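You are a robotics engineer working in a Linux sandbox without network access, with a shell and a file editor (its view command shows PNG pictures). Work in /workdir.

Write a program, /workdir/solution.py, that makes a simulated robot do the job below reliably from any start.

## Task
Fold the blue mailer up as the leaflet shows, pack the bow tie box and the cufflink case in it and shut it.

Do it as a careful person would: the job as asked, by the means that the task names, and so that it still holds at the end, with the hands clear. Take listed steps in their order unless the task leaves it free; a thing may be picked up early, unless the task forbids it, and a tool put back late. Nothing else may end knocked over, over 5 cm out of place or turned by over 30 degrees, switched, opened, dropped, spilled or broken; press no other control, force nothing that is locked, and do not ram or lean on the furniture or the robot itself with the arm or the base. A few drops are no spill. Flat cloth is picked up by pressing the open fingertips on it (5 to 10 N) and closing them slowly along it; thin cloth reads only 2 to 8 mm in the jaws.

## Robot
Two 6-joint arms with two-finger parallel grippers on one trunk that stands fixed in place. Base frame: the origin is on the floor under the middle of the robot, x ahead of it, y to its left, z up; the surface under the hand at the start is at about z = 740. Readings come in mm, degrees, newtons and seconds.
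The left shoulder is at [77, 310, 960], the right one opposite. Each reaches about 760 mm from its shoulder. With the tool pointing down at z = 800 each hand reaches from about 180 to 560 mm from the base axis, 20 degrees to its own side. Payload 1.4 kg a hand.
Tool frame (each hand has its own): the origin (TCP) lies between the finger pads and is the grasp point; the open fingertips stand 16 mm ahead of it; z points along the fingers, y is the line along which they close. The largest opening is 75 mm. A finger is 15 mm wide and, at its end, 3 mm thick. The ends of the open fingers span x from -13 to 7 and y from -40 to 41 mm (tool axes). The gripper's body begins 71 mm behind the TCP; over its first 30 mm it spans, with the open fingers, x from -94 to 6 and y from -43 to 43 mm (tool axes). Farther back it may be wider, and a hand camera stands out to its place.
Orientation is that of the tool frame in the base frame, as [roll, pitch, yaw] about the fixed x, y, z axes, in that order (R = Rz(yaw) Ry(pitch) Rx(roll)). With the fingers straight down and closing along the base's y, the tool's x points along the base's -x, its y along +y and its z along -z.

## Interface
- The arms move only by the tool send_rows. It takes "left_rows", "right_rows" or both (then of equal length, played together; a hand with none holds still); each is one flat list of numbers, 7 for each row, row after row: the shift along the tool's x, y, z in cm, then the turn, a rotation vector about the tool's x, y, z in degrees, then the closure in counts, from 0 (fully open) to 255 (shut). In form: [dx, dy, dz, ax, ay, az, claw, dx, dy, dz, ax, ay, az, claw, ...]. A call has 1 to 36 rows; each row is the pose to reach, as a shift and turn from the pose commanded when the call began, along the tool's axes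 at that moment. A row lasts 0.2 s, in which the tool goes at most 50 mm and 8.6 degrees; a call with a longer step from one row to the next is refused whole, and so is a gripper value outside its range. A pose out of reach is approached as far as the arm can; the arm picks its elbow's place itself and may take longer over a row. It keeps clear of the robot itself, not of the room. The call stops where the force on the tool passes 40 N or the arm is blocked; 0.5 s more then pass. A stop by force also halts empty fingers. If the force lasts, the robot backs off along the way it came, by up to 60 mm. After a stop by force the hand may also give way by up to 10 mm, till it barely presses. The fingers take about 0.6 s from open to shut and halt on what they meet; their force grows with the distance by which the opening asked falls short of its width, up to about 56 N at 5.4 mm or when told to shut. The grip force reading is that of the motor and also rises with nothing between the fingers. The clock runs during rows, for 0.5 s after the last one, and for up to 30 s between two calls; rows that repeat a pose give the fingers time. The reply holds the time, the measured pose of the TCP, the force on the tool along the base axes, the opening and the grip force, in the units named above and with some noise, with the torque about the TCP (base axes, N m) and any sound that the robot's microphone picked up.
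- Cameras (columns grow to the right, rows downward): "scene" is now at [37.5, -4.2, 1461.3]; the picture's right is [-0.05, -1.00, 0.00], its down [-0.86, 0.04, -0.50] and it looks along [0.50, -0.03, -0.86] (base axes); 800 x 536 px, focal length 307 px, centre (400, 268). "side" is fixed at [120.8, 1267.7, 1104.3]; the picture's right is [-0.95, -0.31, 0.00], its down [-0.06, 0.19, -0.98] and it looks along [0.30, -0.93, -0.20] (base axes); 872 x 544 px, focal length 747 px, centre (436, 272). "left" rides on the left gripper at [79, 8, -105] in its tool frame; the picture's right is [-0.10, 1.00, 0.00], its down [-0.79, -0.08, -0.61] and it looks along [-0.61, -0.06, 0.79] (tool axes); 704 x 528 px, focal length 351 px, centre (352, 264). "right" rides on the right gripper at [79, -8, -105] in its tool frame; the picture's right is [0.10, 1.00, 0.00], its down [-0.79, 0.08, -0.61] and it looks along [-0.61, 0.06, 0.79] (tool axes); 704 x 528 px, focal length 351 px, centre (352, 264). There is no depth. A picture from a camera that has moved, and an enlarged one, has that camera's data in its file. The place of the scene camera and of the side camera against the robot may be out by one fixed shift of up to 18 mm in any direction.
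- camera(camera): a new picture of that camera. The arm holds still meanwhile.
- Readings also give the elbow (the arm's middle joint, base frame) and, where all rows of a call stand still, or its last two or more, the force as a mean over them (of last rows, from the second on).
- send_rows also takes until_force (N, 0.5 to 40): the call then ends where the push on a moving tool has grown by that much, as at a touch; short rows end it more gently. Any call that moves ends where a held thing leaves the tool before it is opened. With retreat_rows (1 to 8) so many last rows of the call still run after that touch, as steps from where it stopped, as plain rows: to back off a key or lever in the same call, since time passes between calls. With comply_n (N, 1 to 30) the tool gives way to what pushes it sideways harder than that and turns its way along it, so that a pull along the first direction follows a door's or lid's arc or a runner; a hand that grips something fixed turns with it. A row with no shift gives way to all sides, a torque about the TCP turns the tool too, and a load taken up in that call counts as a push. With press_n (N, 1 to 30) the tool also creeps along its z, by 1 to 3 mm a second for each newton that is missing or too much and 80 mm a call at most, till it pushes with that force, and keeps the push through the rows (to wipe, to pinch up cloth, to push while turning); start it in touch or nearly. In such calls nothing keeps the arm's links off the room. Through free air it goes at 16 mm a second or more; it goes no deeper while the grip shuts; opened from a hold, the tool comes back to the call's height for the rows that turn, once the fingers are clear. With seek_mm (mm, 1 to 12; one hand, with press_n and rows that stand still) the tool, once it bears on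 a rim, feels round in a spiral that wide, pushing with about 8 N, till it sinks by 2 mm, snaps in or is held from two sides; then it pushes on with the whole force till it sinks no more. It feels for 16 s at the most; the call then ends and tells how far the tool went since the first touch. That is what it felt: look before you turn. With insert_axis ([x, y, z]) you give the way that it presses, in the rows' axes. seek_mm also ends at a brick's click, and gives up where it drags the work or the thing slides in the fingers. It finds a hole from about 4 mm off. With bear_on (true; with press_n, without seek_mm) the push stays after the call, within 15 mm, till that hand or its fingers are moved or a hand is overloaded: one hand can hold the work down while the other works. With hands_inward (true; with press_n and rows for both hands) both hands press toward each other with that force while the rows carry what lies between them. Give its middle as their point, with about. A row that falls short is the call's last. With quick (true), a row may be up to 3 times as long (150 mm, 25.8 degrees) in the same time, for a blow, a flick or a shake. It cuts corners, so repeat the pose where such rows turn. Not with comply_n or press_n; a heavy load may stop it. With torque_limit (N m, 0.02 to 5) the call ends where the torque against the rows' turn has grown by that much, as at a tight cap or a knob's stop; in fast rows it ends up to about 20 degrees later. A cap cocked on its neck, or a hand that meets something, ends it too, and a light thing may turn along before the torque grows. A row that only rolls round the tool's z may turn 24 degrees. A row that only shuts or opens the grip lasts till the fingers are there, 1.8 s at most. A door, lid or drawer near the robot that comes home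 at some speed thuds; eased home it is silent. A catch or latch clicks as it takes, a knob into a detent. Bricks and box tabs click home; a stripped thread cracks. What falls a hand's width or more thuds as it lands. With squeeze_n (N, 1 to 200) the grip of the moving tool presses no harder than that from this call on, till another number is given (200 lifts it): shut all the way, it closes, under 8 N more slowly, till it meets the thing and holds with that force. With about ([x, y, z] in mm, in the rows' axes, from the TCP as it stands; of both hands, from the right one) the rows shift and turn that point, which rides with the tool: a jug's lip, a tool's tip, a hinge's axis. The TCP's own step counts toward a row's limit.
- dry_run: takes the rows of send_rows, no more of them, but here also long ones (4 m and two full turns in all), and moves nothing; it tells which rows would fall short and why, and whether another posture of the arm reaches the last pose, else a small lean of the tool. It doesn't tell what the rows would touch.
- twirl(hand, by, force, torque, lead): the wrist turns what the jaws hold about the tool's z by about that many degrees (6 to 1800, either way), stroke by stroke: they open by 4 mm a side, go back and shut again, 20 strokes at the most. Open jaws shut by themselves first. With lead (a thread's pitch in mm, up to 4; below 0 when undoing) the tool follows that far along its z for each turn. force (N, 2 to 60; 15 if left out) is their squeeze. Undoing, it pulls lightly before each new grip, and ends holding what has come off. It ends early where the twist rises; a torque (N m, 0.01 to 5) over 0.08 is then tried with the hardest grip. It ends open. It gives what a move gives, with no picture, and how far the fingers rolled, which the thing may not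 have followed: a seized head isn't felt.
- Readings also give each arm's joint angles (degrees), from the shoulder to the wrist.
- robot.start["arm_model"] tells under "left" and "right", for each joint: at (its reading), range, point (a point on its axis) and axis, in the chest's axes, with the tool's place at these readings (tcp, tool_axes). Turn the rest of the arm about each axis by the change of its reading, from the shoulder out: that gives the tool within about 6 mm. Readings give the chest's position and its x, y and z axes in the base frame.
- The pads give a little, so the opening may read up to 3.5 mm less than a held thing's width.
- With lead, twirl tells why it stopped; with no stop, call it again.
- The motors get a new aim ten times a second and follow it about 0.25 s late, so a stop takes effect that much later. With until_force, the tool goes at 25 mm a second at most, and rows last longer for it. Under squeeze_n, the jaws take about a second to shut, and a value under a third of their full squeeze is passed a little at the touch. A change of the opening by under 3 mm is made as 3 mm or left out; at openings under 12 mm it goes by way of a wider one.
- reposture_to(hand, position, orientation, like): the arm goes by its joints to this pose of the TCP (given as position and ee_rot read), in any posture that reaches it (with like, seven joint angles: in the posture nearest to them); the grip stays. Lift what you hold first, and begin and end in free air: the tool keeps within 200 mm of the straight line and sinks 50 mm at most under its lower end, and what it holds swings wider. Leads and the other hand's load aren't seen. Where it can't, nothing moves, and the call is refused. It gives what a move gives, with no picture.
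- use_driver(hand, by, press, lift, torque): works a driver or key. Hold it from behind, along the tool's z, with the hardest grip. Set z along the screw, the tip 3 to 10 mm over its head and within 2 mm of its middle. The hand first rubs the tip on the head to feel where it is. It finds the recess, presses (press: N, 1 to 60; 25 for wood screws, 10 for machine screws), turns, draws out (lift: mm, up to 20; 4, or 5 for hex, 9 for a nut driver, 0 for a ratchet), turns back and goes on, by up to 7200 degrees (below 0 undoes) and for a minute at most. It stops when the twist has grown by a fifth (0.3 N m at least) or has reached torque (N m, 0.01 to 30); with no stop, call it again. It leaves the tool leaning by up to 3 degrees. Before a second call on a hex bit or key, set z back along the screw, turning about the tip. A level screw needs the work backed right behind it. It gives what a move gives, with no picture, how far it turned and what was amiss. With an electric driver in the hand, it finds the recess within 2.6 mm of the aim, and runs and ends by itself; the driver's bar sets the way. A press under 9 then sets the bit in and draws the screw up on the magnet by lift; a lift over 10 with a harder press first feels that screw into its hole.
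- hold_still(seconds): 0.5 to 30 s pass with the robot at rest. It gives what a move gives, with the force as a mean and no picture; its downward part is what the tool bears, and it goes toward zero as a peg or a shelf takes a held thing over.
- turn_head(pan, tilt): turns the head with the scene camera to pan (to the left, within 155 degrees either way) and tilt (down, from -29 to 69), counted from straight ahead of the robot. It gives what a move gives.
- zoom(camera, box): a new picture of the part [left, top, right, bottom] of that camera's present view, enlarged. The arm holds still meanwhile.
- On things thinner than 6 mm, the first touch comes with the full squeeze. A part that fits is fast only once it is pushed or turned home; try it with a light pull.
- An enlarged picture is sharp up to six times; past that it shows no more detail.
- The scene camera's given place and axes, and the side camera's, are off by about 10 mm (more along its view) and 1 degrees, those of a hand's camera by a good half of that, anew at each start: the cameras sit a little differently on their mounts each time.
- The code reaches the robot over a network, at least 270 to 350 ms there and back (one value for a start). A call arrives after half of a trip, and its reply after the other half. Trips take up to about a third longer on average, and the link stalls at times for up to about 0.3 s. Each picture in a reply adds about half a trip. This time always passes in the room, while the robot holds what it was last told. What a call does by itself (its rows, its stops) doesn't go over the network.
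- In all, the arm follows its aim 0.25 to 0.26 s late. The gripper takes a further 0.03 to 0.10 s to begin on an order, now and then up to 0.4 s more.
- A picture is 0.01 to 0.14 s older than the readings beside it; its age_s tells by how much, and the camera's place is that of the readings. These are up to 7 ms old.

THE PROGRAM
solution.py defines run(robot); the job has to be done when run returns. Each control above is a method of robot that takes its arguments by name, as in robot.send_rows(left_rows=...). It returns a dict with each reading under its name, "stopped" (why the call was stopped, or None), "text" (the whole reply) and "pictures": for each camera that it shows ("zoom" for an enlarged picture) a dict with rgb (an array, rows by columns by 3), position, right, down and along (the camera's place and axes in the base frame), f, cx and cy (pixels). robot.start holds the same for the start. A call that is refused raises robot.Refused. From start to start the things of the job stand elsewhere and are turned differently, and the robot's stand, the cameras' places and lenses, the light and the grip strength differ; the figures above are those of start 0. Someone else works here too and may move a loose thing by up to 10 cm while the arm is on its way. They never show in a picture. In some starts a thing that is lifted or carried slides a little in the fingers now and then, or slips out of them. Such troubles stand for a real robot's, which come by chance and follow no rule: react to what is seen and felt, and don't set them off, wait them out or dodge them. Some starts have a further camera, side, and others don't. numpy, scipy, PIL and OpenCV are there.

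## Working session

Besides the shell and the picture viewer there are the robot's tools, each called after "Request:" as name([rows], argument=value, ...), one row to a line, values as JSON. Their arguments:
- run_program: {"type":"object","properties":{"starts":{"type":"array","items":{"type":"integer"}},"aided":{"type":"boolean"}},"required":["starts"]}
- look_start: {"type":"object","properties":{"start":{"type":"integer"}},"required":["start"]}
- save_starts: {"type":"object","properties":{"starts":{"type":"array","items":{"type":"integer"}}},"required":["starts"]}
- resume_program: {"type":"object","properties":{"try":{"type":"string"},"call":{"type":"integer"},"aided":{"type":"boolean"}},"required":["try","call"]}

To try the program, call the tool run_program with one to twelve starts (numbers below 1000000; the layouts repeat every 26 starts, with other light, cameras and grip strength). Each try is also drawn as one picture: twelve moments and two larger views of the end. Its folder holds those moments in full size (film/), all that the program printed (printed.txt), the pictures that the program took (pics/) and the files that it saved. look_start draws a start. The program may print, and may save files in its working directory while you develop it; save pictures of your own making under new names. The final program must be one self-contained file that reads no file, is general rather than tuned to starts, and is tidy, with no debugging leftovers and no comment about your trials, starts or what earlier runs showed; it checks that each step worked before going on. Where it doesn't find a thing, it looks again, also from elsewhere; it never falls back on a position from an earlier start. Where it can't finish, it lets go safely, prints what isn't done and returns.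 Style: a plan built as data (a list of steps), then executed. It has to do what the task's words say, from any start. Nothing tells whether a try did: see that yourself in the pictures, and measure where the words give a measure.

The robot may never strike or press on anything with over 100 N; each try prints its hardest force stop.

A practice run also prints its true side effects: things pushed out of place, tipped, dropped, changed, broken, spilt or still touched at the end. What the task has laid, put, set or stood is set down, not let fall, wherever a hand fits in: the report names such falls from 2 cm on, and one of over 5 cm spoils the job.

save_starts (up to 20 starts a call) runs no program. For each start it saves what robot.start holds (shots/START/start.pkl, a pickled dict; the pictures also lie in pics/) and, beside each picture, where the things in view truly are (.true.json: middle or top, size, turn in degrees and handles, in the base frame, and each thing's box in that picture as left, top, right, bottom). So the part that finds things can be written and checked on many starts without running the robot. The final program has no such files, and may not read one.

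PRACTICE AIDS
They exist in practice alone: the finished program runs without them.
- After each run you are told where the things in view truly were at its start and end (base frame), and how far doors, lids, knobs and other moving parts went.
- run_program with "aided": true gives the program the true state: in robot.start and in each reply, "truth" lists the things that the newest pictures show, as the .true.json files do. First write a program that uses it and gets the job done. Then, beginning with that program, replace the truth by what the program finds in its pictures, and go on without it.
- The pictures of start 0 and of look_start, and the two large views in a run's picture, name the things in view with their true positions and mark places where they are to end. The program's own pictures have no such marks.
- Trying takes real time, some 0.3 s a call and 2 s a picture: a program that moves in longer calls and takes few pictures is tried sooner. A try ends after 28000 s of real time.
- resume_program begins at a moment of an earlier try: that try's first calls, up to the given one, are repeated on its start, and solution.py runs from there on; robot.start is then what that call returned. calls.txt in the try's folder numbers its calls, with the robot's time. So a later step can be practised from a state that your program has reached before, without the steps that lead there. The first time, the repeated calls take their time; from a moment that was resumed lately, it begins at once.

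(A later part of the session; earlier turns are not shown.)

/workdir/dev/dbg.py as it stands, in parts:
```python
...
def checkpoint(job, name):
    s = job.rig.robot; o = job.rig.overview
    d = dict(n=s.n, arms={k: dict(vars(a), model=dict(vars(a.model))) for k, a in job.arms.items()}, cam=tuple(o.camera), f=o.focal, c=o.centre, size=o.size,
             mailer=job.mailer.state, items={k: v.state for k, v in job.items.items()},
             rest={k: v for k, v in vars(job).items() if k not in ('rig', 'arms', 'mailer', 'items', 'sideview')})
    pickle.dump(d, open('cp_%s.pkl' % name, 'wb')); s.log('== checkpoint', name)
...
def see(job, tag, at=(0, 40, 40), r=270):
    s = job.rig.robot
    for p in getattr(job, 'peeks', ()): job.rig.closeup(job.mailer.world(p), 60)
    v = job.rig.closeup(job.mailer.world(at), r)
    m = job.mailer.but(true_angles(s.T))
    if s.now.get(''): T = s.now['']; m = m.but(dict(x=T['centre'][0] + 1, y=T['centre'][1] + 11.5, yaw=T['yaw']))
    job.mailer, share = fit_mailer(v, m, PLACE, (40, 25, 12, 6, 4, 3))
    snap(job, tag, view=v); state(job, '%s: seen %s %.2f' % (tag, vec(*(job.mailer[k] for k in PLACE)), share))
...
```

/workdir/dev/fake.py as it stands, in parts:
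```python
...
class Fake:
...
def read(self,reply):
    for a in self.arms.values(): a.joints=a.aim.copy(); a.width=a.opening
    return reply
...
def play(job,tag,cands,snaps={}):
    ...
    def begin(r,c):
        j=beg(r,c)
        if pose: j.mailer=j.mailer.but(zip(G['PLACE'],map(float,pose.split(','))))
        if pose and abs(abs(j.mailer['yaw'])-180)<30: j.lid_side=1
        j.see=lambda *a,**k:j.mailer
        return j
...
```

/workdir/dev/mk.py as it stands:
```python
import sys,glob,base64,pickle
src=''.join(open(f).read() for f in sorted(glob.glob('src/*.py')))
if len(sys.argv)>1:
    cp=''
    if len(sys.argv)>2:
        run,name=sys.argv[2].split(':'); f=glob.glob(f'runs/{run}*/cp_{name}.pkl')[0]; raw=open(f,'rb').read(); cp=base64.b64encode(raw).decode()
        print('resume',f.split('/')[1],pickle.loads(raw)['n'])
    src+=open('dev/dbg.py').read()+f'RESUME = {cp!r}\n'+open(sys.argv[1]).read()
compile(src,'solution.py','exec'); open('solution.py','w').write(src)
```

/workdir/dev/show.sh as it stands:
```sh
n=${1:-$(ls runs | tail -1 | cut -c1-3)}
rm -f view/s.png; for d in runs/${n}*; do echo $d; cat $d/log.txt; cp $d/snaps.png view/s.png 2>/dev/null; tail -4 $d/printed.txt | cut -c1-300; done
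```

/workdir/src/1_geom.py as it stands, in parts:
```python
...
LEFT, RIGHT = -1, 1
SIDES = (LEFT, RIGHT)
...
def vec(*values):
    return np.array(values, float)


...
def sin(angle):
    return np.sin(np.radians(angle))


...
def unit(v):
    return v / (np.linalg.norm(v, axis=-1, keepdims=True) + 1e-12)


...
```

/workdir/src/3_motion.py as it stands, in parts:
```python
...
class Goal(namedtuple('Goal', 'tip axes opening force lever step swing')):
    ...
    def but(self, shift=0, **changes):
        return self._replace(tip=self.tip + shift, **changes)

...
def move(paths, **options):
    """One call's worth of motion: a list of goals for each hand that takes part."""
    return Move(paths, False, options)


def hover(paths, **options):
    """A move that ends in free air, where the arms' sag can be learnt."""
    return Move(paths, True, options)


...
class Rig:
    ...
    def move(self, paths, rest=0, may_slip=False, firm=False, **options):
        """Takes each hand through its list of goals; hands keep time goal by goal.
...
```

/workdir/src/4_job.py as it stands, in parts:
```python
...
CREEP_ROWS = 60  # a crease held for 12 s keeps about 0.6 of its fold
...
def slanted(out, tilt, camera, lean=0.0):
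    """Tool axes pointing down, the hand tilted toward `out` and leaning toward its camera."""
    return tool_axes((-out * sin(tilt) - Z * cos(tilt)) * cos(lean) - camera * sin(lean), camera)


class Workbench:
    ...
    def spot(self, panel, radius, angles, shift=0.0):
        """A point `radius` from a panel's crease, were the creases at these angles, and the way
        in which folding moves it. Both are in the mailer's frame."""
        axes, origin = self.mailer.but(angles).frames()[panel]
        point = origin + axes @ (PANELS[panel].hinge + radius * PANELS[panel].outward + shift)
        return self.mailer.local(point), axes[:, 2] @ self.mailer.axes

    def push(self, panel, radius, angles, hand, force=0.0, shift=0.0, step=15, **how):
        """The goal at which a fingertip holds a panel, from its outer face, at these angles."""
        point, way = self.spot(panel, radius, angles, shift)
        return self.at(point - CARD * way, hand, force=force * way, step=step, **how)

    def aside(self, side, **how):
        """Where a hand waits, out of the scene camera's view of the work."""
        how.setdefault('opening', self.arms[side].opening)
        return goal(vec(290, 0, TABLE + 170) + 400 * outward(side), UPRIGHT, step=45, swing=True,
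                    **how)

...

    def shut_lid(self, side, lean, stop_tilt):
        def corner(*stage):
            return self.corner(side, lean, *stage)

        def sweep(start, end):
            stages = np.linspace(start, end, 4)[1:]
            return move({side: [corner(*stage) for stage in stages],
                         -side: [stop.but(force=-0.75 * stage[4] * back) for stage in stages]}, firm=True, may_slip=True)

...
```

```bash
cd /workdir && sed -n 276,312p src/4_job.py; cat dev/fake.py; cat src/2_vision.py
```

```text
            path, reached = path + [on], body
        if not path:
            return 0, [], reached
        return (len(path), self.take_wall(side, grip, 2) + [move({side: path}, may_slip=True)]
                + self.leave_wall(side, path[-1].but(force=np.zeros(3))), reached)

    def fold_ear(self, side, wall, lean, top=132):
        """Pushes an ear round into the box with a fingertip, low down, and waits."""
        panel, out = (wall + ' ear', side), PANELS[wall].outward
        hand = turn(-20 * side * Z) @ slanted(side * X, 57, -Y, lean)

        def pressed(angle, force=0.0, radius=42):
            return self.push(panel, radius, {panel: angle, wall: 86}, hand, force, 78 * out)

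        start, away = pressed(self.mailer[panel] - 25, radius=45), self.mailer.axes @ (side * X)
        return [
            hover({side: [start.but(70 * away + 70 * Z, step=45, swing=True),
                          start.but(40 * away + 5 * Z, step=30)]}),
            move({side: [start] + [pressed(angle, 1 + angle / 90)
                                   for angle in np.linspace(self.mailer[panel], top, 10)]}, rest=CREEP_ROWS // 2),
            move({side: [pressed(100), pressed(70), pressed(60, radius=75).but(30 * away + 50 * Z)]})]

    def right_back_wall(self, side, lean):
        """Pushes the back wall, which sinks when jolted, upright by its corner."""
        hand = turn(-12 * side * Z) @ slanted(side * X, 65, -Y, lean)

        def pressed(angle, force=0.0):
            return self.push('back', 46, {'back': angle}, hand, force, 88 * side * X, step=8)

        start, away = pressed(self.mailer['back'] - 15), self.mailer.axes @ (side * X)
        return [hover({side: [start.but(90 * away + 40 * Z, step=45, swing=True),
                              start.but(35 * away, step=30)]}),
                move({side: [start.but(step=15), pressed(80, 1), pressed(90, 3)]}, rest=3),
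                move({side: [pressed(85), pressed(75), pressed(72).but(90 * away + 20 * Z, step=30)]})]

    def roll_side(self, side, grip, lean):
        """Rolls a side wall up over the ears and pinches it till its tabs are home.
"""offline reach check: python3 dev/fake.py  (runs solution.py's run() with an ideal arm; env POSE=x,y,yaw overrides)"""
import sys,os,pickle,traceback,numpy as np
G={}; exec(compile(open('solution.py').read(),'solution.py','exec'),G)
class Fake:
    class Refused(Exception): pass
    def __init__(s):
        s.start=pickle.load(open('shots/4/start.pkl','rb')); s.t=0
    def __getattr__(s,n):
        def call(**k):
            rows=k.get('left_rows') or k.get('right_rows') or []; s.t+=len(rows)/7*.2+.85
            return dict(s.start,stopped=None,text='',clock=s.t)
        return call
def read(self,reply):
    for a in self.arms.values(): a.joints=a.aim.copy(); a.width=a.opening
    return reply
G['Rig'].read=read
G['see']=G['snap']=lambda *a,**k:None; G['checkpoint']=lambda *a:None
worst={}
sol=G['Arm'].solve
def solve(self,tip,axes):
    j=self.model.joints(tip,axes)
    if j is None:
        fr=[f for f in traceback.extract_stack() if f.filename=='solution.py' and f.name not in('move','hover','rows_needed','between','<genexpr>','<listcomp>')]
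        lo,hi=G['JOINT_MIN'].copy(),G['JOINT_MAX'].copy(); G['JOINT_MIN'][:]=-999; G['JOINT_MAX'][:]=999
        j=self.model.joints(tip,axes); G['JOINT_MIN'][:]=lo; G['JOINT_MAX'][:]=hi
        key=(fr[-1].name,fr[-1].lineno,self.name)
        if key not in worst: worst[key]=1; print('UNREACHABLE',key,tip.round(),axes[:,2].round(2),None if j is None else j.round())
        return self.aim if j is None else j
    return j
G['Arm'].solve=solve
pl=G['play']
def play(job,tag,cands,snaps={}):
    cands=list(cands); ok=[int(job.rig.can_play(m)) for m in cands]
    if not all(ok): print('  ',tag,ok)
    if not any(ok):
        for k,m in enumerate(cands[0]):
            for s,p in m.paths.items():
                for i,g in enumerate(p):
                    if not G['clears_stand'](g): print('     stand',k,s,i,g.tip.round())
    pl(job,tag,cands,snaps)
G['play']=play
beg=G['begin']
for pose in sys.argv[1:] or ['']:
    def begin(r,c):
        j=beg(r,c)
        if pose: j.mailer=j.mailer.but(zip(G['PLACE'],map(float,pose.split(','))))
        if pose and abs(abs(j.mailer['yaw'])-180)<30: j.lid_side=1
        j.see=lambda *a,**k:j.mailer
        return j
    G['begin']=begin; worst.clear(); r=Fake(); os.chdir('/tmp'); G['run'](r); os.chdir('/workdir'); print(pose,'ok, sim time %.0f'%r.t)


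# ---------------------------------------------------------------- pictures

Camera = namedtuple('Camera', 'place axes')
Edges = namedtuple('Edges', 'points tangents outward')


def camera_of(picture):
    axes = np.column_stack([picture[key] for key in ('right', 'down', 'along')])
    return Camera(np.array(picture['position'], float), Rotation.from_matrix(axes).as_matrix())


def nudged(camera, change, pivot=None):
    """The camera shifted by change[:3] and turned by change[3:] about the pivot."""
    pivot = camera.place if pivot is None else pivot
    spin = turn(change[3:])
    return Camera(pivot + spin @ (camera.place - pivot) + change[:3], spin @ camera.axes)


class View:
    """A picture with the camera that took it, and its colour maps."""

    def __init__(self, picture, camera=None):
        self.rgb = np.asarray(picture['rgb'])
        self.camera = camera or camera_of(picture)
        self.focal = picture['f']
        self.centre = vec(picture['cx'], picture['cy']) - 0.5
        self.size = np.array(self.rgb.shape[1::-1])
        red, green, blue = cv2.split(cv2.GaussianBlur(self.rgb.astype(np.float32), (0, 0), 0.8))
        total = red + green + blue + 30
        self.blue, self.red = (blue - red) / total, (red - green) / total
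        self.light = np.log(total)

    def project(self, points, camera=None):
        camera = camera or self.camera
        local = (points - camera.place) @ camera.axes
        return self.centre + self.focal * local[..., :2] / np.maximum(local[..., 2:], 1)

    def shows(self, pixels):
        return np.all((pixels > 3) & (pixels < self.size - 4), axis=-1)

    @staticmethod
    def sample(image, pixels, mode='nearest'):
        return map_coordinates(image, [pixels[..., 1], pixels[..., 0]], order=1, mode=mode)

    def from_above(self, image, xs, ys, height):
        """One of the maps, resampled on a level grid: rows along x, columns along y."""
        x, y = np.meshgrid(xs, ys, indexing='ij')
        grid = np.stack([x, y, np.full_like(x, TABLE + height)], -1)
        return self.sample(image, self.project(grid), 'constant').astype(np.float32)

    def normals(self, edges, camera=None):
        """Where edge points fall in the picture, and their outward normals there."""
        pixels = self.project(edges.points, camera)
        tangents = unit(self.project(edges.points + edges.tangents, camera) - pixels)
        normals = tangents[:, ::-1] * vec(1, -1)
        outward = self.project(edges.points + edges.outward, camera) - pixels
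        return pixels, normals * np.where(np.sum(normals * outward, 1) < 0, -1, 1)[:, None]

    def match(self, edges, reach, contrast, camera=None):
        """Searches across each edge point for the picture's edge.

        Returns the pixels found, the normals, and which points have found one.
        """
        pixels, normals = self.normals(edges, camera)
        steps = np.arange(-reach - 1, reach + 1.1, 0.5)
        line = pixels[:, None] + steps[:, None] * normals[:, None]

        def drop(image):
            values = self.sample(image, line)
            return values[:, :-4] - values[:, 4:]

        strength, steps = contrast(self, drop), steps[2:-2]
        best = np.argmax(strength * np.exp(-0.7 * (steps / reach) ** 2), 1)
        best = np.clip(best, 1, len(steps) - 2)
        before, peak, after = (strength[np.arange(len(best)), best + k] for k in (-1, 0, 1))
        fine = 0.25 * (before - after) / np.minimum(before - 2 * peak + after, -1e-6)
        found = pixels + (steps[best] + np.clip(fine, -0.5, 0.5))[:, None] * normals
        return found, normals, (peak > 1) & self.shows(pixels)


def blue_ends(view, drop):
    """Edge contrast (1 is just enough) where blue card gives way to something else."""
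    return drop(view.blue) / 0.05


def outline_points(outline, spacing):
    """Points round a counter-clockwise outline, with their tangents and outward normals."""
    rows = []
    for a, b in zip(outline, np.roll(outline, -1, 0)):
        count, (du, dv) = int(np.linalg.norm(b - a) / spacing), unit(b - a)
        rows += [(*(a + (b - a) * (k + 0.5) / count), 0, du, dv, 0, dv, -du, 0)
                 for k in range(count)]
    return Edges(*np.split(np.array(rows), 3, axis=1))


def within(outline, points, margin=0.0):
    """Which points lie in a convex, counter-clockwise outline."""
    inward = unit(np.roll(outline, -1, 0) - outline)[:, ::-1] * vec(-1, 1)
    return np.all(points[:, :2] @ inward.T - np.sum(outline * inward, 1) > -margin, axis=1)


def blank_outline():
    """The rim of the flat blank's upper face."""
    parts = [outline_points(panel.outline, 4) for panel in PANELS.values()]
    points, tangents, outward = (np.vstack(column) for column in zip(*parts))
    free = np.linalg.norm(points - vec(0, -126, 0), axis=1) > 14
    for panel in PANELS.values():
        free &= ~within(panel.outline, points + 6 * outward, 1)
    return Edges(points[free] + CARD * Z, tangents[free], outward[free])


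BLANK = blank_outline()


def placed(edges, body):
    return Edges(body.world(edges.points), edges.tangents @ body.axes.T,
                 edges.outward @ body.axes.T)


def find_table_edge(view):
    """The x of the table's wooden near edge; a hidden edge lies under the robot."""
    xs, ys = np.arange(190., 400, 2), np.arange(-450., 450, 5)
    wood = (view.from_above(view.blue, xs, ys, 0) < -0.09) & \
           (view.from_above(view.red, xs, ys, 0) > 0.04)
    rows = xs[wood.mean(1) > 0.3]
    return rows.max() if len(rows) else 150.0


def search_blank(view):
    """The flat blank's rough place, by matching its shape at every turn."""
    cell = 5.0
    xs, ys = np.arange(-100, 1050, cell), np.arange(-720, 720, cell)
    blue = (view.from_above(view.blue, xs, ys, CARD) > 0.1).astype(np.float32)
    half, best = 64, (0.0, None)
    for yaw in range(-180, 180, 3):
        shape = np.zeros((2 * half + 1, 2 * half + 1), np.float32)
        for panel in PANELS.values():
            corners = (panel.outline @ turn(yaw * Z)[:2, :2].T)[:, ::-1] / cell + half
            cv2.fillConvexPoly(shape, np.round(corners).astype(np.int32), 1)
        rim = cv2.dilate(shape, np.ones((7, 7))) - shape
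        score = cv2.matchTemplate(blue, (shape - rim) / shape.sum(), cv2.TM_CCORR)
        _, top, _, (column, row) = cv2.minMaxLoc(score)
        if top > best[0]:
            best = top, Mailer({'x': xs[row + half], 'y': ys[column + half], 'yaw': yaw})
    if best[0] < 0.6:
        raise Setback('the flat mailer is not in view')
    return best[1]


def fit_rigid(view, body, edges, contrast, reaches):
    """A rigid thing's exact place, and the share of its edges that the picture bears out."""
    x = start = vec(*(body[key] for key in PLACE))
    for reach in reaches:
        found, normals, ok = view.match(placed(edges, body), reach, contrast)

        def residuals(values):
            points = body.but(zip(PLACE, values)).world(edges.points[ok])
            return np.sum((view.project(points) - found[ok]) * normals[ok], 1)

        x = solve(residuals, x, start, vec(30, 30, 15), max(reach / 4, 0.8))
        body = body.but(zip(PLACE, x))
    return body, np.sum(np.abs(residuals(x)) < reaches[-1] / 2) / len(ok)


def panel_rims():
    """Each panel's rim in the flat blank, without the thumb notch, and which points are cut."""
    rims = {}
    for name, panel in PANELS.items():
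        rim = outline_points(panel.outline, 5)
        kept = np.linalg.norm(rim.points - vec(0, -126, 0), axis=1) > 14
        cut = ~np.any([within(other.outline, rim.points + 0.5 * rim.outward, 0.1)
                       for other in PANELS.values()], 0)
        rims[name] = Edges(*(column[kept] for column in rim)), cut[kept]
    return rims


RIMS = panel_rims()
CUT = np.concatenate([cut for _, cut in RIMS.values()])
OWNER = np.concatenate([np.full(len(cut), k) for k, (_, cut) in enumerate(RIMS.values())])


def mailer_rim(mailer, eye):
    """The rims of those faces of all panels that are turned toward the eye."""
    parts = []
    for name, (axes, origin) in mailer.frames().items():
        points, tangents, outward = RIMS[name][0]
        face = CARD * Z * ((eye - origin) @ axes[:, 2] > CARD / 2)
        parts.append((origin + (points + face) @ axes.T, tangents @ axes.T, outward @ axes.T))
    return Edges(*(np.vstack(column) for column in zip(*parts)))


def card_on_rays(mailer, eye, points):
    """Whether other card lies before each rim point, and whether any lies behind it."""
    before, behind = np.zeros((2, len(points)), bool)
    for k, (name, (axes, origin)) in enumerate(mailer.frames().items()):
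        start, rays = (eye - origin) @ axes, (points - eye) @ axes
        share = (CARD / 2 - start[2]) / np.where(np.abs(rays[:, 2]) < 1e-6, 1e-6, rays[:, 2])
        hit = within(PANELS[name].outline, start + share[:, None] * rays, 1) & (OWNER != k)
        before |= hit & (share < 0.997)
        behind |= hit & (share >= 0.997)
    return before, behind


def fit_mailer(view, mailer, keys, reaches):
    """Refines the given parts of the mailer's state; also tells the share of rim borne out."""
    eye = view.camera.place
    x = start = vec(*(mailer[key] for key in keys))
    sigma = vec(*(30 if key in ('x', 'y') else 15 for key in keys))
    for reach in reaches:
        rim = mailer_rim(mailer, eye)
        before, behind = card_on_rays(mailer, eye, rim.points + 3 * rim.outward)
        used = ~before & (CUT | ~behind) & view.shows(view.project(rim.points))
        inner = behind[used, None]

        def contrast(view, drop):
            return np.maximum(blue_ends(view, drop), inner * np.abs(drop(view.light)) / 0.08)

        found, normals, ok = view.match(Edges(*(column[used] for column in rim)), reach, contrast)

        def residuals(values):
            points = mailer_rim(mailer.but(zip(keys, values)), eye).points[used]
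            return np.sum((view.project(points) - found) * normals, 1)[ok]

        x = solve(residuals, x, start, sigma, max(reach / 4, 0.8), 2)
        mailer = mailer.but(zip(keys, x))
    return mailer, np.sum(np.abs(residuals(x)) < reaches[-1] / 2) / len(ok)


def red_ends(view, drop):
    return drop(view.red) / 0.05


def cream_ends(view, drop):
    return drop(view.light) / 0.08 - drop(view.blue) / 0.04


Item = namedtuple('Item', 'name size contrast red_area')
BOW_TIE = Item('bow tie box', vec(110, 50, 19), cream_ends, (120, 1500))
CUFFLINKS = Item('cufflink case', vec(64, 43.5, 21.5), red_ends, (1500, 7000))
ITEMS = (BOW_TIE, CUFFLINKS)


def red_patches(view, item, near_edge):
    """The middles of the red patches on the table that could belong to the item."""
    cell = 2.0
    xs, ys = np.arange(near_edge - 10, near_edge + 540, cell), np.arange(-680, 680, cell)
    red, blue = (view.from_above(image, xs, ys, item.size[2]) for image in (view.red, view.blue))
    mask = ((red > 0.09) & (red > -0.65 * blue)).astype(np.uint8)
    mask = cv2.morphologyEx(mask, cv2.MORPH_CLOSE, np.ones((5, 5)))
    _, _, stats, middles = cv2.connectedComponentsWithStats(mask)
    return [vec(xs[0] + cell * row, ys[0] + cell * column, TABLE + item.size[2])
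            for area, (column, row) in zip(stats[1:, cv2.CC_STAT_AREA] * cell ** 2, middles[1:])
            if item.red_area[0] < area < item.red_area[1]]


def fit_item(view, item, near, base=0.0):
    """The item's place near a point, and how well the picture bears it out."""
    corners = np.array([[1, -1], [1, 1], [-1, 1], [-1, -1]]) * item.size[:2] / 2
    points, tangents, outward = outline_points(corners, 3)
    straight = np.linalg.norm(points[:, None, :2] - corners, axis=2).min(1) > 6
    per_mm = view.focal / np.linalg.norm(near - view.camera.place)
    fits = []
    for yaw in range(0, 180, 15):
        body = Body({'x': near[0], 'y': near[1], 'yaw': yaw})
        facing = outward @ body.local(view.camera.place) > 0
        heights = np.where(facing & (item is CUFFLINKS), 3, item.size[2] - 1) + base
        edges = Edges(*(a[straight] for a in (points + heights[:, None] * Z, tangents, outward)))
        fits.append(fit_rigid(view, body, edges, item.contrast, per_mm * vec(14, 8, 4, 3)))
    return max(fits, key=lambda fit: fit[1])


Sighting = namedtuple('Sighting', 'view camera points found normals')


def sight_blank(view, mailer, camera, pivot, reaches):
    """Pairs the blank's rim with its pixels in a view whose camera is only roughly known."""
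    edges, change = placed(BLANK, mailer), np.zeros(6)
    for reach in reaches:
        found, normals, ok = view.match(edges, reach, blue_ends, nudged(camera, change, pivot))

        def residuals(values):
            pixels = view.project(edges.points, nudged(camera, values, pivot))
            return np.sum((pixels - found) * normals, 1)[ok]

        change = solve(residuals, change, 0, vec(15, 15, 15, 4, 4, 4), max(reach / 4, 0.7), 4)
    ok[ok] = np.abs(residuals(change)) < 1.2
    return Sighting(view, nudged(camera, change, pivot), BLANK.points[ok], found[ok], normals[ok])


def find_fingertips(views, expected):
    """The pixels of the open fingers' apexes, dark against the brightest background seen."""
    backdrop = np.max([view.rgb[..., 2] for view in views], 0).astype(np.float32)
    backdrop = cv2.GaussianBlur(backdrop, (0, 0), 0.8)
    apexes = []
    for column, row in np.round(expected).astype(int):
        left, top = column - 45, row - 40
        patch = cv2.resize(backdrop[top:top + 90, left:left + 90], None, fx=4, fy=4)
        level = (np.percentile(patch[240:], 10) + np.percentile(patch[:60], 10)) / 2
        _, labels, stats, _ = cv2.connectedComponentsWithStats((patch < level).astype(np.uint8))
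        rows, columns = np.nonzero(labels == 1 + np.argmax(stats[1:, cv2.CC_STAT_AREA]))
        apex = vec(columns[rows < rows.min() + 10].mean(), rows.min())
        apexes.append((apex + 0.5) / 4 - 0.5 + (left, top))
    return np.array(apexes)


# ---------------------------------------------------------------- calibration

FINGER_APEXES = np.array([[5, -38.5, 0], [5, 38.5, 0]])


class Kinematics:
    """One arm with its errors: joint zeros, the base's place and the hand camera's mount."""

    SPREAD = vec(1.5, 0.7, 0.7, 3, 2, 4, 15, 15, 4, 0.4, 0.4, 0.4, 6, 5, 6, 0.6, 0.6, 0.6)

    def __init__(self, side, errors=np.zeros(18)):
        self.side = side
        self.zeros, self.shift, self.tilt = errors[:6], errors[6:9], turn(errors[9:12])
        self.mount_error = errors[12:]

    def pose(self, joints):
        tip, axes, _ = forward(self.side, joints + self.zeros)
        base = shoulder(self.side)
        return base + self.shift + self.tilt @ (tip - base), self.tilt @ axes

    def joints(self, tip, axes):
        base = shoulder(self.side)
        joints = inverse(self.side, base + (tip - base - self.shift) @ self.tilt,
                         self.tilt.T @ axes)
        return None if joints is None else joints - self.zeros

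    def camera(self, joints, mount):
        tip, axes = self.pose(joints)
        mount = nudged(mount, self.mount_error)
        return Camera(tip + axes @ mount.place, axes @ mount.axes)


Snapshot = namedtuple('Snapshot', 'view joints mount')


def calibrate_arm(side, snapshots, mailer):
    """An arm's errors from its hand camera's pictures of the flat blank and the open fingers."""
    first = snapshots[0]
    apexes = find_fingertips([shot.view for shot in snapshots],
                             first.view.project(FINGER_APEXES, first.mount))
    errors = np.zeros(18)
    for reaches in ((40, 30, 20, 14, 8, 5, 4), (30, 15, 8, 4), (8, 4, 3)):
        arm = Kinematics(side, errors)
        sightings = [sight_blank(shot.view, mailer, arm.camera(shot.joints, shot.mount),
                                 arm.pose(shot.joints)[0], reaches) for shot in snapshots]

        def misses(values):
            arm = Kinematics(side, values)
            return [np.sum((seen.view.project(mailer.world(seen.points),
                                              arm.camera(shot.joints, shot.mount))
                            - seen.found) * seen.normals, 1)
                    for shot, seen in zip(snapshots, sightings)]

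        def residuals(values):
            fingers = first.view.project(FINGER_APEXES, nudged(first.mount, values[12:])) - apexes
            return np.concatenate(misses(values) + [fingers.ravel()] * 150)

        for scale in (40, 15, 6):
            errors = solve(residuals, errors, 0, Kinematics.SPREAD, scale)
    good = sum(len(miss) > 50 and np.median(np.abs(miss)) < 2.5 for miss in misses(errors))
    if good < 4:
        raise Setback('the hand camera pictures do not agree with each other')
    return Kinematics(side, errors)
```

```bash
cd /workdir && cat > dev/x.py <<'E'
def run(robot):
    j=begin(robot,Workbench); log=j.rig.robot.log; j.only=('L','tf','lLw','rLw','fw','bw'); fake=type(robot).__name__=='Fake'
    j.mailer=j.mailer.but({'lid':54.5,'tuck':18})
    j.peeks=[(0,20,110)]
    def away(): j.rig.play(hover({s:[j.aside(s)] for s in SIDES}))
    at=('side',(0,-10,90),130)
    play(j,'shut',[j.shut_lid(RIGHT,l,t) for l in (30,25,35) for t in (0,8,16)],{k:at for k in (2,4,6,7,8,9,10,11)})
    away(); see(j,'shut',r=200); checkpoint(j,'shut')
    j.rig.robot.hold_still(seconds=20); see(j,'later',r=200)
E
python3 dev/mk.py dev/x.py 044:lower && python3 dev/fake.py ''
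```

```text
resume 044_start4 174
 ok, sim time 43
```

Request:
resume_program(try="044_start4", call=174, aided=true)

```text
start 4: the program ran to its end; ended at 531 s after 29 calls; force stops 0; side effects: none; picture: runs/045_start4/film.png
truly, at the start (base frame, mm): blue mailer middle [447.0, 2.0, 741.0], turned 38.0 degrees; bow tie box middle [533.0, 450.0, 749.0], turned 56.0 degrees; blue mailer inside top [444.0, 5.0, 743.0], turned 38.0 degrees; cufflink case middle [506.0, -296.0, 751.0], turned 116.0 degrees; blue mailer tuck flap middle [282.0, 217.0, 741.0], turned to -0.0 degrees (shut 90.0, open 0.0); blue mailer right lid wing middle [423.0, 216.0, 741.0], turned to 0.0 degrees (shut 90.0, open 0.0); blue mailer left front ear middle [406.0, -144.0, 741.0], turned to -0.0 degrees (shut 90.0, open 0.0); blue mailer left inner wall middle [284.0, -123.0, 741.0], turned to -0.0 degrees (shut 90.0, open 0.0); blue mailer lid middle [335.0, 148.0, 741.0], turned to -0.0 degrees (shut 90.0, open 0.0)
truly, at the end (base frame, mm): blue mailer middle [404.0, -9.0, 741.0], turned -88.0 degrees; bow tie box middle [533.0, 450.0, 749.0], turned 56.0 degrees; cufflink case middle [473.0, -305.0, 751.0], turned 156.0 degrees; blue mailer left wall top middle [401.0, 86.0, 809.0], turned to 86.0 degrees (shut 90.0, open 0.0); blue mailer right wall top middle [407.0, -104.0, 809.0], turned to 85.4 degrees (shut 90.0, open 0.0); blue mailer left front ear middle [368.0, 85.0, 774.0], turned to 89.5 degrees (shut 90.0, open 0.0); blue mailer left lid wing middle [396.0, 78.0, 803.0], turned to 88.7 degrees (shut 90.0, open 0.0); blue mailer right front ear middle [375.0, -105.0, 774.0], turned to 89.5 degrees (shut 90.0, open 0.0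); blue mailer left outer wall middle [401.0, 89.0, 775.0], turned to 89.6 degrees (shut 90.0, open 0.0); blue mailer right lid wing middle [403.0, -97.0, 803.0], turned to 88.7 degrees (shut 90.0, open 0.0); blue mailer right outer wall middle [408.0, -108.0, 775.0], turned to 89.6 degrees (shut 90.0, open 0.0); blue mailer left inner wall middle [401.0, 82.0, 776.0], turned to 93.4 degrees (shut 90.0, open 0.0); blue mailer right inner wall middle [407.0, -100.0, 776.0], turned to 94.0 degrees (shut 90.0, open 0.0); blue mailer tuck flap middle [323.0, -12.0, 847.0], turned to 12.6 degrees (shut 90.0, open 0.0); blue mailer lid middle [407.0, -9.0, 826.0], turned to 71.1 degrees (shut 90.0, open 0.0); blue mailer front wall middle [345.0, -11.0, 775.0], turned to 90.2 degrees (shut 90.0, open 0.0)
truly, parts that move: blue mailer tuck flap turns from 90 (shut) to 0 (open) degrees: -0 at the start, -0 to 20.3 on the way, 12.6 at the end; blue mailer right lid wing turns from 90 (shut) to 0 (open) degrees: 0 at the start, 0 to 92.3 on the way, 88.7 at the end; blue mailer left front ear turns from 90 (shut) to 0 (open) degrees: -0 at the start, -0 to 89.5 on the way, 89.5 at the end; blue mailer left inner wall turns from 90 (shut) to 0 (open) degrees: -0 at the start, -0 to 93.4 on the way, 93.4 at the end; blue mailer lid turns from 90 (shut) to 0 (open) degrees: -0 at the start, -1 to 88.3 on the way, 71.1 at the end; blue mailer left lid wing turns from 90 (shut) to 0 (open) degrees: 0.3 at the start, 0.3 to 92.9 on the way, 88.7 at the end; blue mailer left wall top turns from 90 (shut) to 0 (open) degrees: 86 at the start, 86 to 86 on the way, 86 at the end; blue mailer right wall top turns from 90 (shut) to 0 (open) degrees: 85.4 at the start, 85.4 to 85.4 on the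 way, 85.4 at the end
```

```bash
cd /workdir && sh dev/show.sh
```

```text
runs/045_start4
176/467s shut(0).1 r tip[ -0.2 -39.3 157.4] F[-1.4  2.2  0.2] w70.8 bw=91 fw=89 lLw=88 L=55 rLw=88 tf=19 M[442.0, -14.0, 741.0] y-89 t0
177/468s shut(0).2 l tip[-0.6 65.4 51.2] F[ 1.8  6.9 -1.3] w0.0 bw=91 fw=89 lLw=88 L=55 rLw=88 tf=18 M[438.0, -14.0, 741.0] y-89 t0
180/471s shut(0).3 l tip[ 0.6 61.1 53. ] F[-0.   1.9 -1.8] w0.0 r tip[ -1.5 -36.  150.1] F[-1.4  3.1  0.5] w75.0 bw=91 fw=89 lLw=88 L=60 rLw=88 tf=19 M[435.0, -13.0, 741.0] y-88 t0
181/472s shut(0).4 l tip[ 0.7 61.2 53.5] F[ 1.5  5.7 -0.2] w0.0 r tip[ -0.6 -35.2 133.4] F[-1.6  2.1  1.7] w66.0 bw=91 fw=89 lLw=89 L=69 rLw=89 tf=19 M[435.0, -13.0, 741.0] y-88 t0
183/474s shut(0).5 l tip[ 1.3 60.5 54.2] F[ 1.   4.9 -1.4] w0.0 r tip[  1.8 -38.2 116.4] F[ 0.2 -1.4  3.9] w53.7 bw=91 fw=89 lLw=89 L=77 rLw=89 tf=18 M[435.0, -14.0, 741.0] y-88 t0
184/476s shut(0).6 l tip[ 0.1 62.5 55.1] F[ 0.1  3.2 -1.7] w0.0 r tip[ -0.3 -29.1 115.3] F[-0.8  0.9  3.4] w44.7 bw=91 fw=89 lLw=89 L=76 rLw=89 tf=18 M[438.0, -13.0, 741.0] y-87 t0
186/478s shut(0).7 l tip[-0.3 59.8 55.5] F[ 1.4  6.5 -1.1] w0.0 r tip[ -0.3 -29.6 113.9] F[ 0.4 -0.   3.3] w38.4 bw=91 fw=89 lLw=89 L=76 rLw=89 tf=18 M[436.0, -13.0, 742.0] y-86 t0
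188/480s shut(0).8 l tip[-1.3 57.4 55.7] F[-2.2 -2.9 -0.1] w0.0 r tip[ -1.  -36.2 102.3] F[1.1 2.5 4.5] w35.1 bw=91 fw=90 lLw=89 L=81 rLw=89 tf=18 M[433.0, -13.0, 742.0] y-87 t0
190/482s shut(0).9 l tip[ 0.7 66.1 58.1] F[-2.9 -8.3  0.7] w0.0 r tip[ -1.3 -49.1  89. ] F[1.2 1.8 4.6] w28.8 bw=91 fw=90 lLw=89 L=88 rLw=89 tf=17 M[423.0, -15.0, 741.0] y-89 t0
193/498s shut(0).10 l tip[ 1.2 64.6 55.8] F[ 0.2  1.1 -0.3] w0.0 r tip[-16.5 -38.8  90.3] F[ 4.2 -3.1 17.8] w54.0 bw=91 fw=90 lLw=89 L=88 rLw=89 tf=10 M[422.0, 4.0, 741.0] y-88 t0
195/501s shut(0).11 r tip[ -1.8 -48.2 106.8] F[-0.5 -1.2 -3.3] w54.9 bw=91 fw=90 lLw=89 L=80 rLw=89 tf=13 M[404.0, -9.0, 741.0] y-88 t0
197/504s shut(0).12 l tip[-100.8   74.6  111. ] F[ 1.6  8.5 -0.7] w0.0 r tip[ -0.7 -49.3 165.1] F[ 0.1 -0.5 -3. ] w54.9 bw=91 fw=90 lLw=89 L=71 rLw=89 tf=13 M[404.0, -9.0, 741.0] y-88 t0
200/508s shut: seen [405.2   2.9 -87.5] 0.71 lLw=89 L=71 rLw=89 tf=13 M[404.0, -9.0, 741.0] y-88 t0
200/508s == checkpoint shut
203/530s later: seen [405.2   2.9 -87.6] 0.73 lLw=89 L=71 rLw=89 tf=13 M[404.0, -9.0, 741.0] y-88 t0
```

View /workdir/view/s.png

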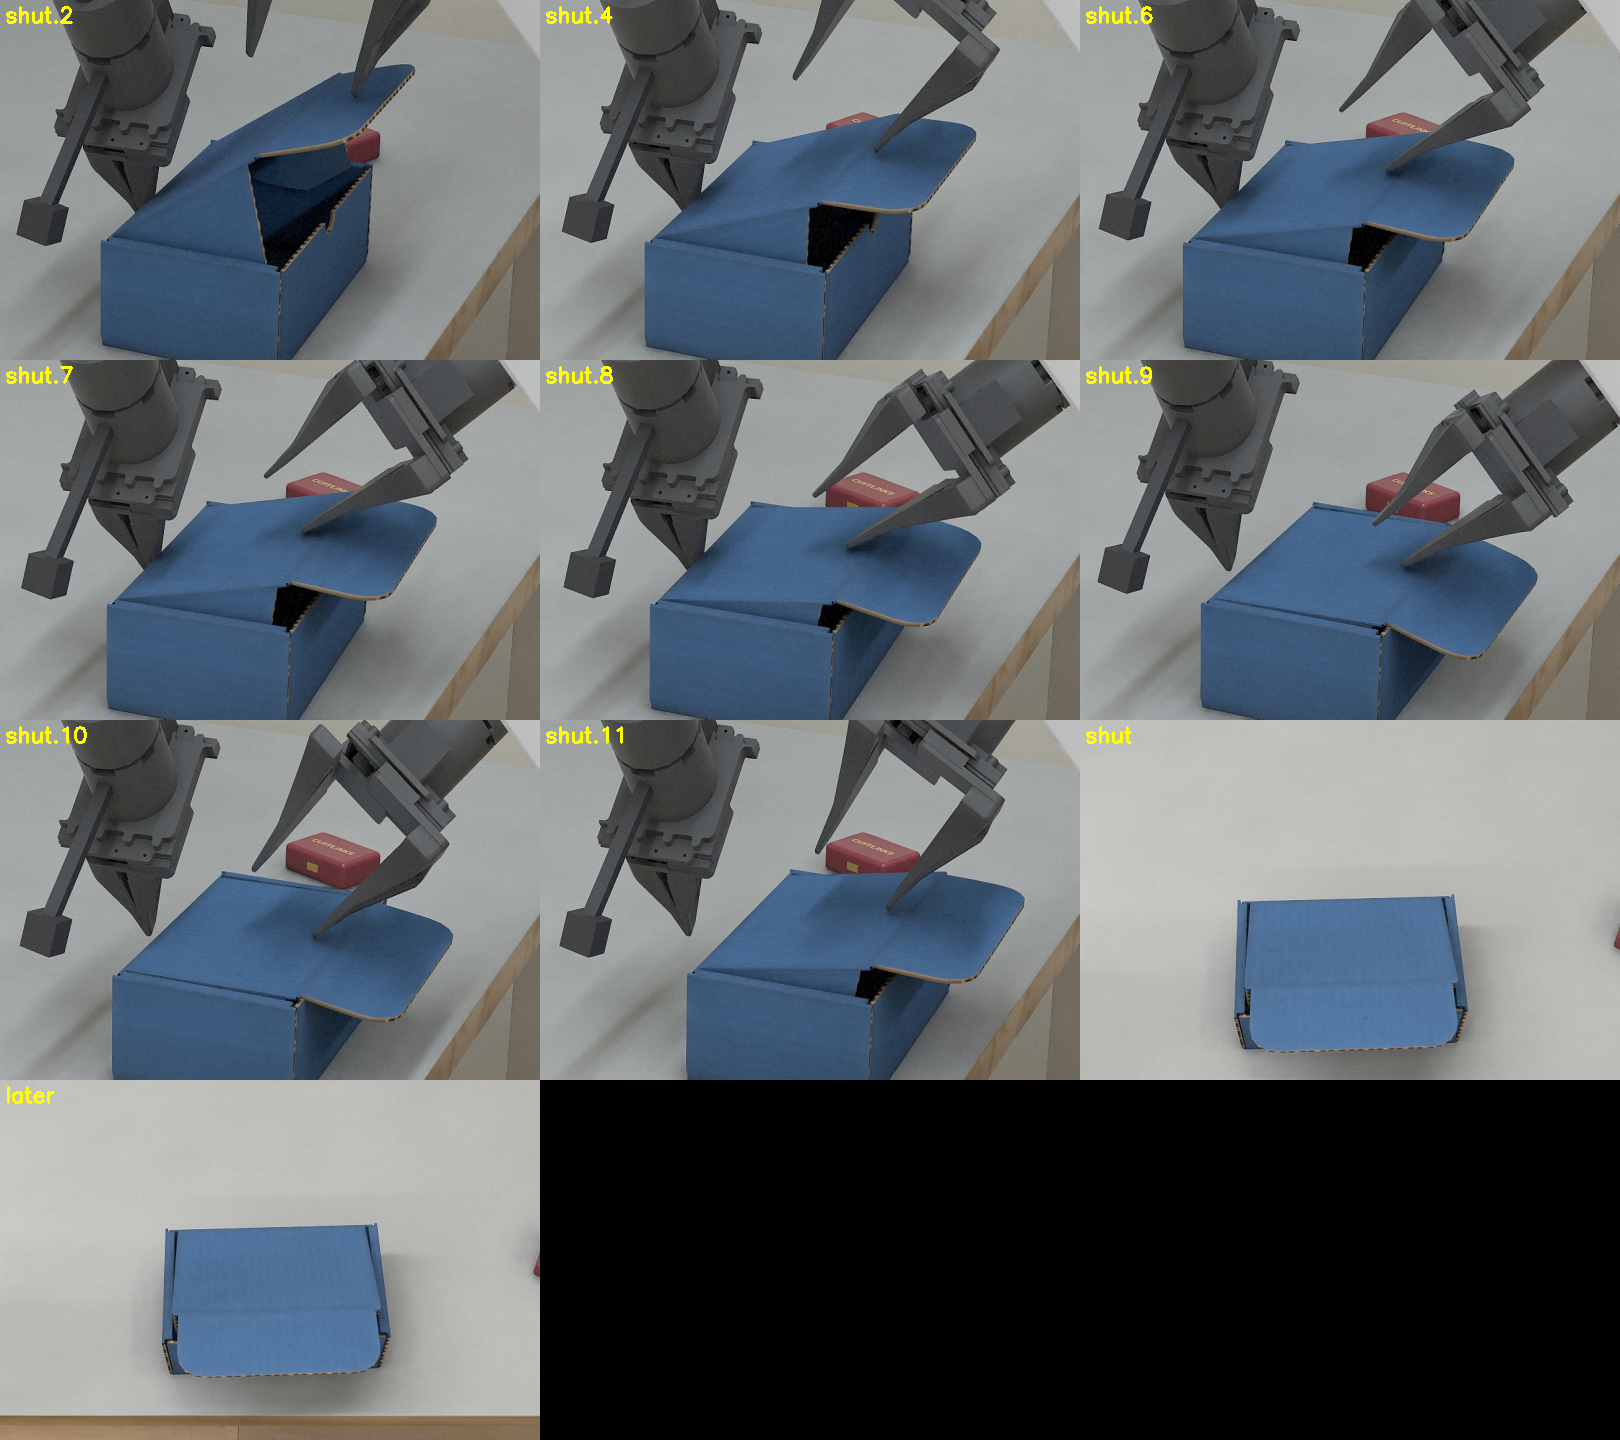

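```bash
cd /workdir && python3 - <<'E'
import re
s=open('src/4_job.py').read()
a=s.index('    def shut_lid(')
s=s[:a]+'''    def backstop(self, side, tilt):
        """The goal at which a fingertip stands behind the back wall, and the ways there and away."""
        back, away = self.mailer.axes @ Y, self.mailer.axes @ (side * X)
        stop = self.at(vec(0, 66 + 14 * sin(tilt), 56), slanted(-Y, tilt, side * X, 40), step=10)
        way = [stop.but(190 * away - 10 * back + 60 * Z, step=45, swing=True),
               stop.but(130 * away + 18 * back + 30 * Z, step=30), stop.but(18 * back, step=30)]
        return stop, way, way[:0:-1]

    def fold_tuck(self, side, lean, stop_tilt):
        """Folds the tuck flap by pushing its free edge toward the lid's hinge."""
        def edge(lid, tuck, tilt, force, gap=0.0):
            point, _ = self.spot('tuck', 61, {'lid': lid, 'tuck': tuck})
            hinge, _ = self.spot('lid', 0, {})
            return self.at(point - vec(0, 5 + gap, 17), slanted(-Y, tilt, side * X, lean),
                           force=force * unit(hinge - point), step=10)

        def sweep(start, end):
            stages = np.linspace(start, end, 4)[1:]
            return move({side: [edge(*stage) for stage in stages],
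                         -side: [stop.but(force=-0.9 * stage[3] * back) for stage in stages]},
                        firm=True)

        back, away = self.mailer.axes @ Y, self.mailer.axes @ (side * X)
        stop, come, leave = self.backstop(-side, stop_tilt)
        lid, tuck = self.mailer['lid'], self.mailer['tuck']
        stages = [(lid, tuck, -12, 0), (lid, tuck + 8, -12, 6), (lid - 1, 45, -10, 5.5),
                  (50, 70, -5, 4.5), (48, 95, 0, 4), (46, 115, 8, 4)]
        before = edge(*stages[0], gap=18)
        return [hover({side: [before.but(150 * away + 50 * Z, step=45, swing=True),
                              before.but(40 * Z, step=30), before], -side: come}),
                move({side: [edge(*stages[0], gap=1)], -side: [stop]}, firm=True),
                *(sweep(a, b) for a, b in zip(stages, stages[1:])),
                move({side: [edge(*stages[-1])], -side: [stop.but(force=-3.6 * back)]}, firm=True,
                     rest=CREEP_ROWS // 2),
                move({side: [edge(48, 95, 0, 2), edge(48, 70, -5, 0), edge(48, 55, -5, 0, 12),
                             edge(48, 55, -5, 0, 12).but(70 * Z + 60 * away, step=30)],
                      -side: [stop.but(force=-2 * back), stop] + leave})]

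    def shut_lid(self, side, lean, stop_tilt):
        def corner(*stage):
            return self.corner(side, lean, *stage)

        def sweep(start, end):
            stages = np.linspace(start, end, 4)[1:]
            return move({side: [corner(*stage) for stage in stages],
                         -side: [stop.but(force=-0.75 * stage[4] * back) for stage in stages]}, firm=True, may_slip=True)

        def roof(angle, force):
            return self.push('lid', 98, {'lid': angle}, slanted(-Y, 30, side * X, lean), force,
                             step=10, opening=55, finger=Y)

        back, away = self.mailer.axes @ Y, self.mailer.axes @ (side * X)
        stop, come, leave = self.backstop(-side, stop_tilt)
        lid, tuck = self.mailer['lid'], self.mailer['tuck']
        stages = [(lid, tuck - 3, 48, 36, 0, 15), (lid, 85, 48, 40, 2.5, 10),
                  (lid, 100, 46, 43, 4, 6), (52, 110, 45, 45, 5, 0), (60, 109, 38, 47, 6, 0),
                  (67, 105, 31, 48, 6, 0), (72, 100, 25, 48, 4, 0)]
        land = corner(*stages[0])
        return [
            hover({side: [land.but(150 * away + 60 * Z - 15 * back, step=45, swing=True), land.but(40 * Z - 15 * back, step=30),
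                          land.but(8 * Z - 12 * back, step=30)],
                   -side: come}),
            move({side: [land], -side: [stop]}, firm=True),
            *(sweep(a, b) for a, b in zip(stages, stages[1:])),
            move({side: [roof(72, 3), roof(80, 4), roof(91, 5), roof(91, 8)], -side: [stop]}, rest=CREEP_ROWS, may_slip=True),
            move({side: [roof(90, 0), roof(80, 0), roof(60, 0)]}),
            move({side: [roof(60, 0).but(60 * Z, step=30)], -side: leave})]
'''
open('src/4_job.py','w').write(s)
E
cat > dev/x.py <<'E'
def run(robot):
    j=begin(robot,Workbench); log=j.rig.robot.log; j.only=('L','tf','lLw','rLw'); fake=type(robot).__name__=='Fake'
    j.mailer=j.mailer.but({'lid':54.5,'tuck':18})
    j.peeks=[(0,20,110)]
    def away(): j.rig.play(hover({s:[j.aside(s)] for s in SIDES}))
    at=('side',(0,-10,90),130)
    play(j,'tuck',[j.fold_tuck(RIGHT,l,t) for l in (30,25,35) for t in (0,8,16)],{k:at for k in (1,3,5,7)})
    away(); see(j,'tuck',r=200); checkpoint(j,'tuck')
    if fake: j.mailer=j.mailer.but({'lid':48,'tuck':65})
    if j.mailer['tuck']<50: return
    play(j,'shut',[j.shut_lid(RIGHT,l,t) for l in (30,25,35) for t in (0,8,16)],{k:at for k in (1,4,5,7,8)})
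    away(); see(j,'shut',r=200); checkpoint(j,'shut')
    j.rig.robot.hold_still(seconds=20); see(j,'later',r=200)
E
python3 dev/mk.py dev/x.py 044:lower && python3 dev/fake.py ''
```

```text
resume 044_start4 174
 ok, sim time 71
```

Request:
resume_program(try="044_start4", call=174, aided=true)

```text
start 4: the program ran to its end; ended at 562 s after 40 calls; force stops 0; side effects: none; picture: runs/046_start4/film.png
truly, at the start (base frame, mm): blue mailer middle [447.0, 2.0, 741.0], turned 38.0 degrees; bow tie box middle [533.0, 450.0, 749.0], turned 56.0 degrees; blue mailer inside top [444.0, 5.0, 743.0], turned 38.0 degrees; cufflink case middle [506.0, -296.0, 751.0], turned 116.0 degrees; blue mailer tuck flap middle [282.0, 217.0, 741.0], turned to -0.0 degrees (shut 90.0, open 0.0); blue mailer right lid wing middle [423.0, 216.0, 741.0], turned to 0.0 degrees (shut 90.0, open 0.0); blue mailer left front ear middle [406.0, -144.0, 741.0], turned to -0.0 degrees (shut 90.0, open 0.0); blue mailer left inner wall middle [284.0, -123.0, 741.0], turned to -0.0 degrees (shut 90.0, open 0.0); blue mailer lid middle [335.0, 148.0, 741.0], turned to -0.0 degrees (shut 90.0, open 0.0)
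truly, at the end (base frame, mm): blue mailer middle [436.0, -14.0, 741.0], turned -84.0 degrees; bow tie box middle [533.0, 450.0, 749.0], turned 56.0 degrees; cufflink case middle [473.0, -305.0, 751.0], turned 156.0 degrees; blue mailer right front ear middle [412.0, -112.0, 774.0], turned to 89.5 degrees (shut 90.0, open 0.0); blue mailer left wall top middle [427.0, 81.0, 809.0], turned to 86.0 degrees (shut 90.0, open 0.0); blue mailer right wall top middle [445.0, -109.0, 809.0], turned to 85.4 degrees (shut 90.0, open 0.0); blue mailer left front ear middle [394.0, 78.0, 774.0], turned to 89.5 degrees (shut 90.0, open 0.0); blue mailer left outer wall middle [426.0, 84.0, 775.0], turned to 89.6 degrees (shut 90.0, open 0.0); blue mailer right outer wall middle [445.0, -112.0, 775.0], turned to 89.6 degrees (shut 90.0, open 0.0); blue mailer left inner wall middle [427.0, 77.0, 776.0], turned to 93.4 degrees (shut 90.0, open 0.0); blue mailer right inner wall middle [445.0, -105.0, 776.0], turned to 94.0 degrees (shut 90.0, open 0.0); blue mailer left lid wing middle [429.0, 73.0, 781.0], turned to 89.1 degrees (shut 90.0, open 0.0); blue mailer right lid wing middle [446.0, -101.0, 781.0], turned to 89.1 degrees (shut 90.0, open 0.0); blue mailer front wall middle [377.0, -20.0, 775.0], turned to 89.3 degrees (shut 90.0, open 0.0); blue mailer tuck flap middle [380.0, -19.0, 774.0], turned to 88.2 degrees (shut 90.0, open 0.0); blue mailer lid middle [436.0, -14.0, 806.0], turned to 91.4 degrees (shut 90.0, open 0.0)
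truly, parts that move: blue mailer tuck flap turns from 90 (shut) to 0 (open) degrees: -0 at the start, -0 to 125.6 on the way, 88.2 at the end; blue mailer right lid wing turns from 90 (shut) to 0 (open) degrees: 0 at the start, 0 to 89.1 on the way, 89.1 at the end; blue mailer left front ear turns from 90 (shut) to 0 (open) degrees: -0 at the start, -0 to 89.5 on the way, 89.5 at the end; blue mailer left inner wall turns from 90 (shut) to 0 (open) degrees: -0 at the start, -0 to 93.4 on the way, 93.4 at the end; blue mailer lid turns from 90 (shut) to 0 (open) degrees: -0 at the start, -0 to 91.4 on the way, 91.4 at the end; blue mailer right front ear turns from 90 (shut) to 0 (open) degrees: 89.5 at the start, 89.5 to 89.5 on the way, 89.5 at the end; blue mailer right wall top turns from 90 (shut) to 0 (open) degrees: 85.4 at the start, 85.4 to 85.4 on the way, 85.4 at the end; blue mailer left wall top turns from 90 (shut) to 0 (open) degrees: 86 at the start, 86 to 86 on the way, 86 at the end
```

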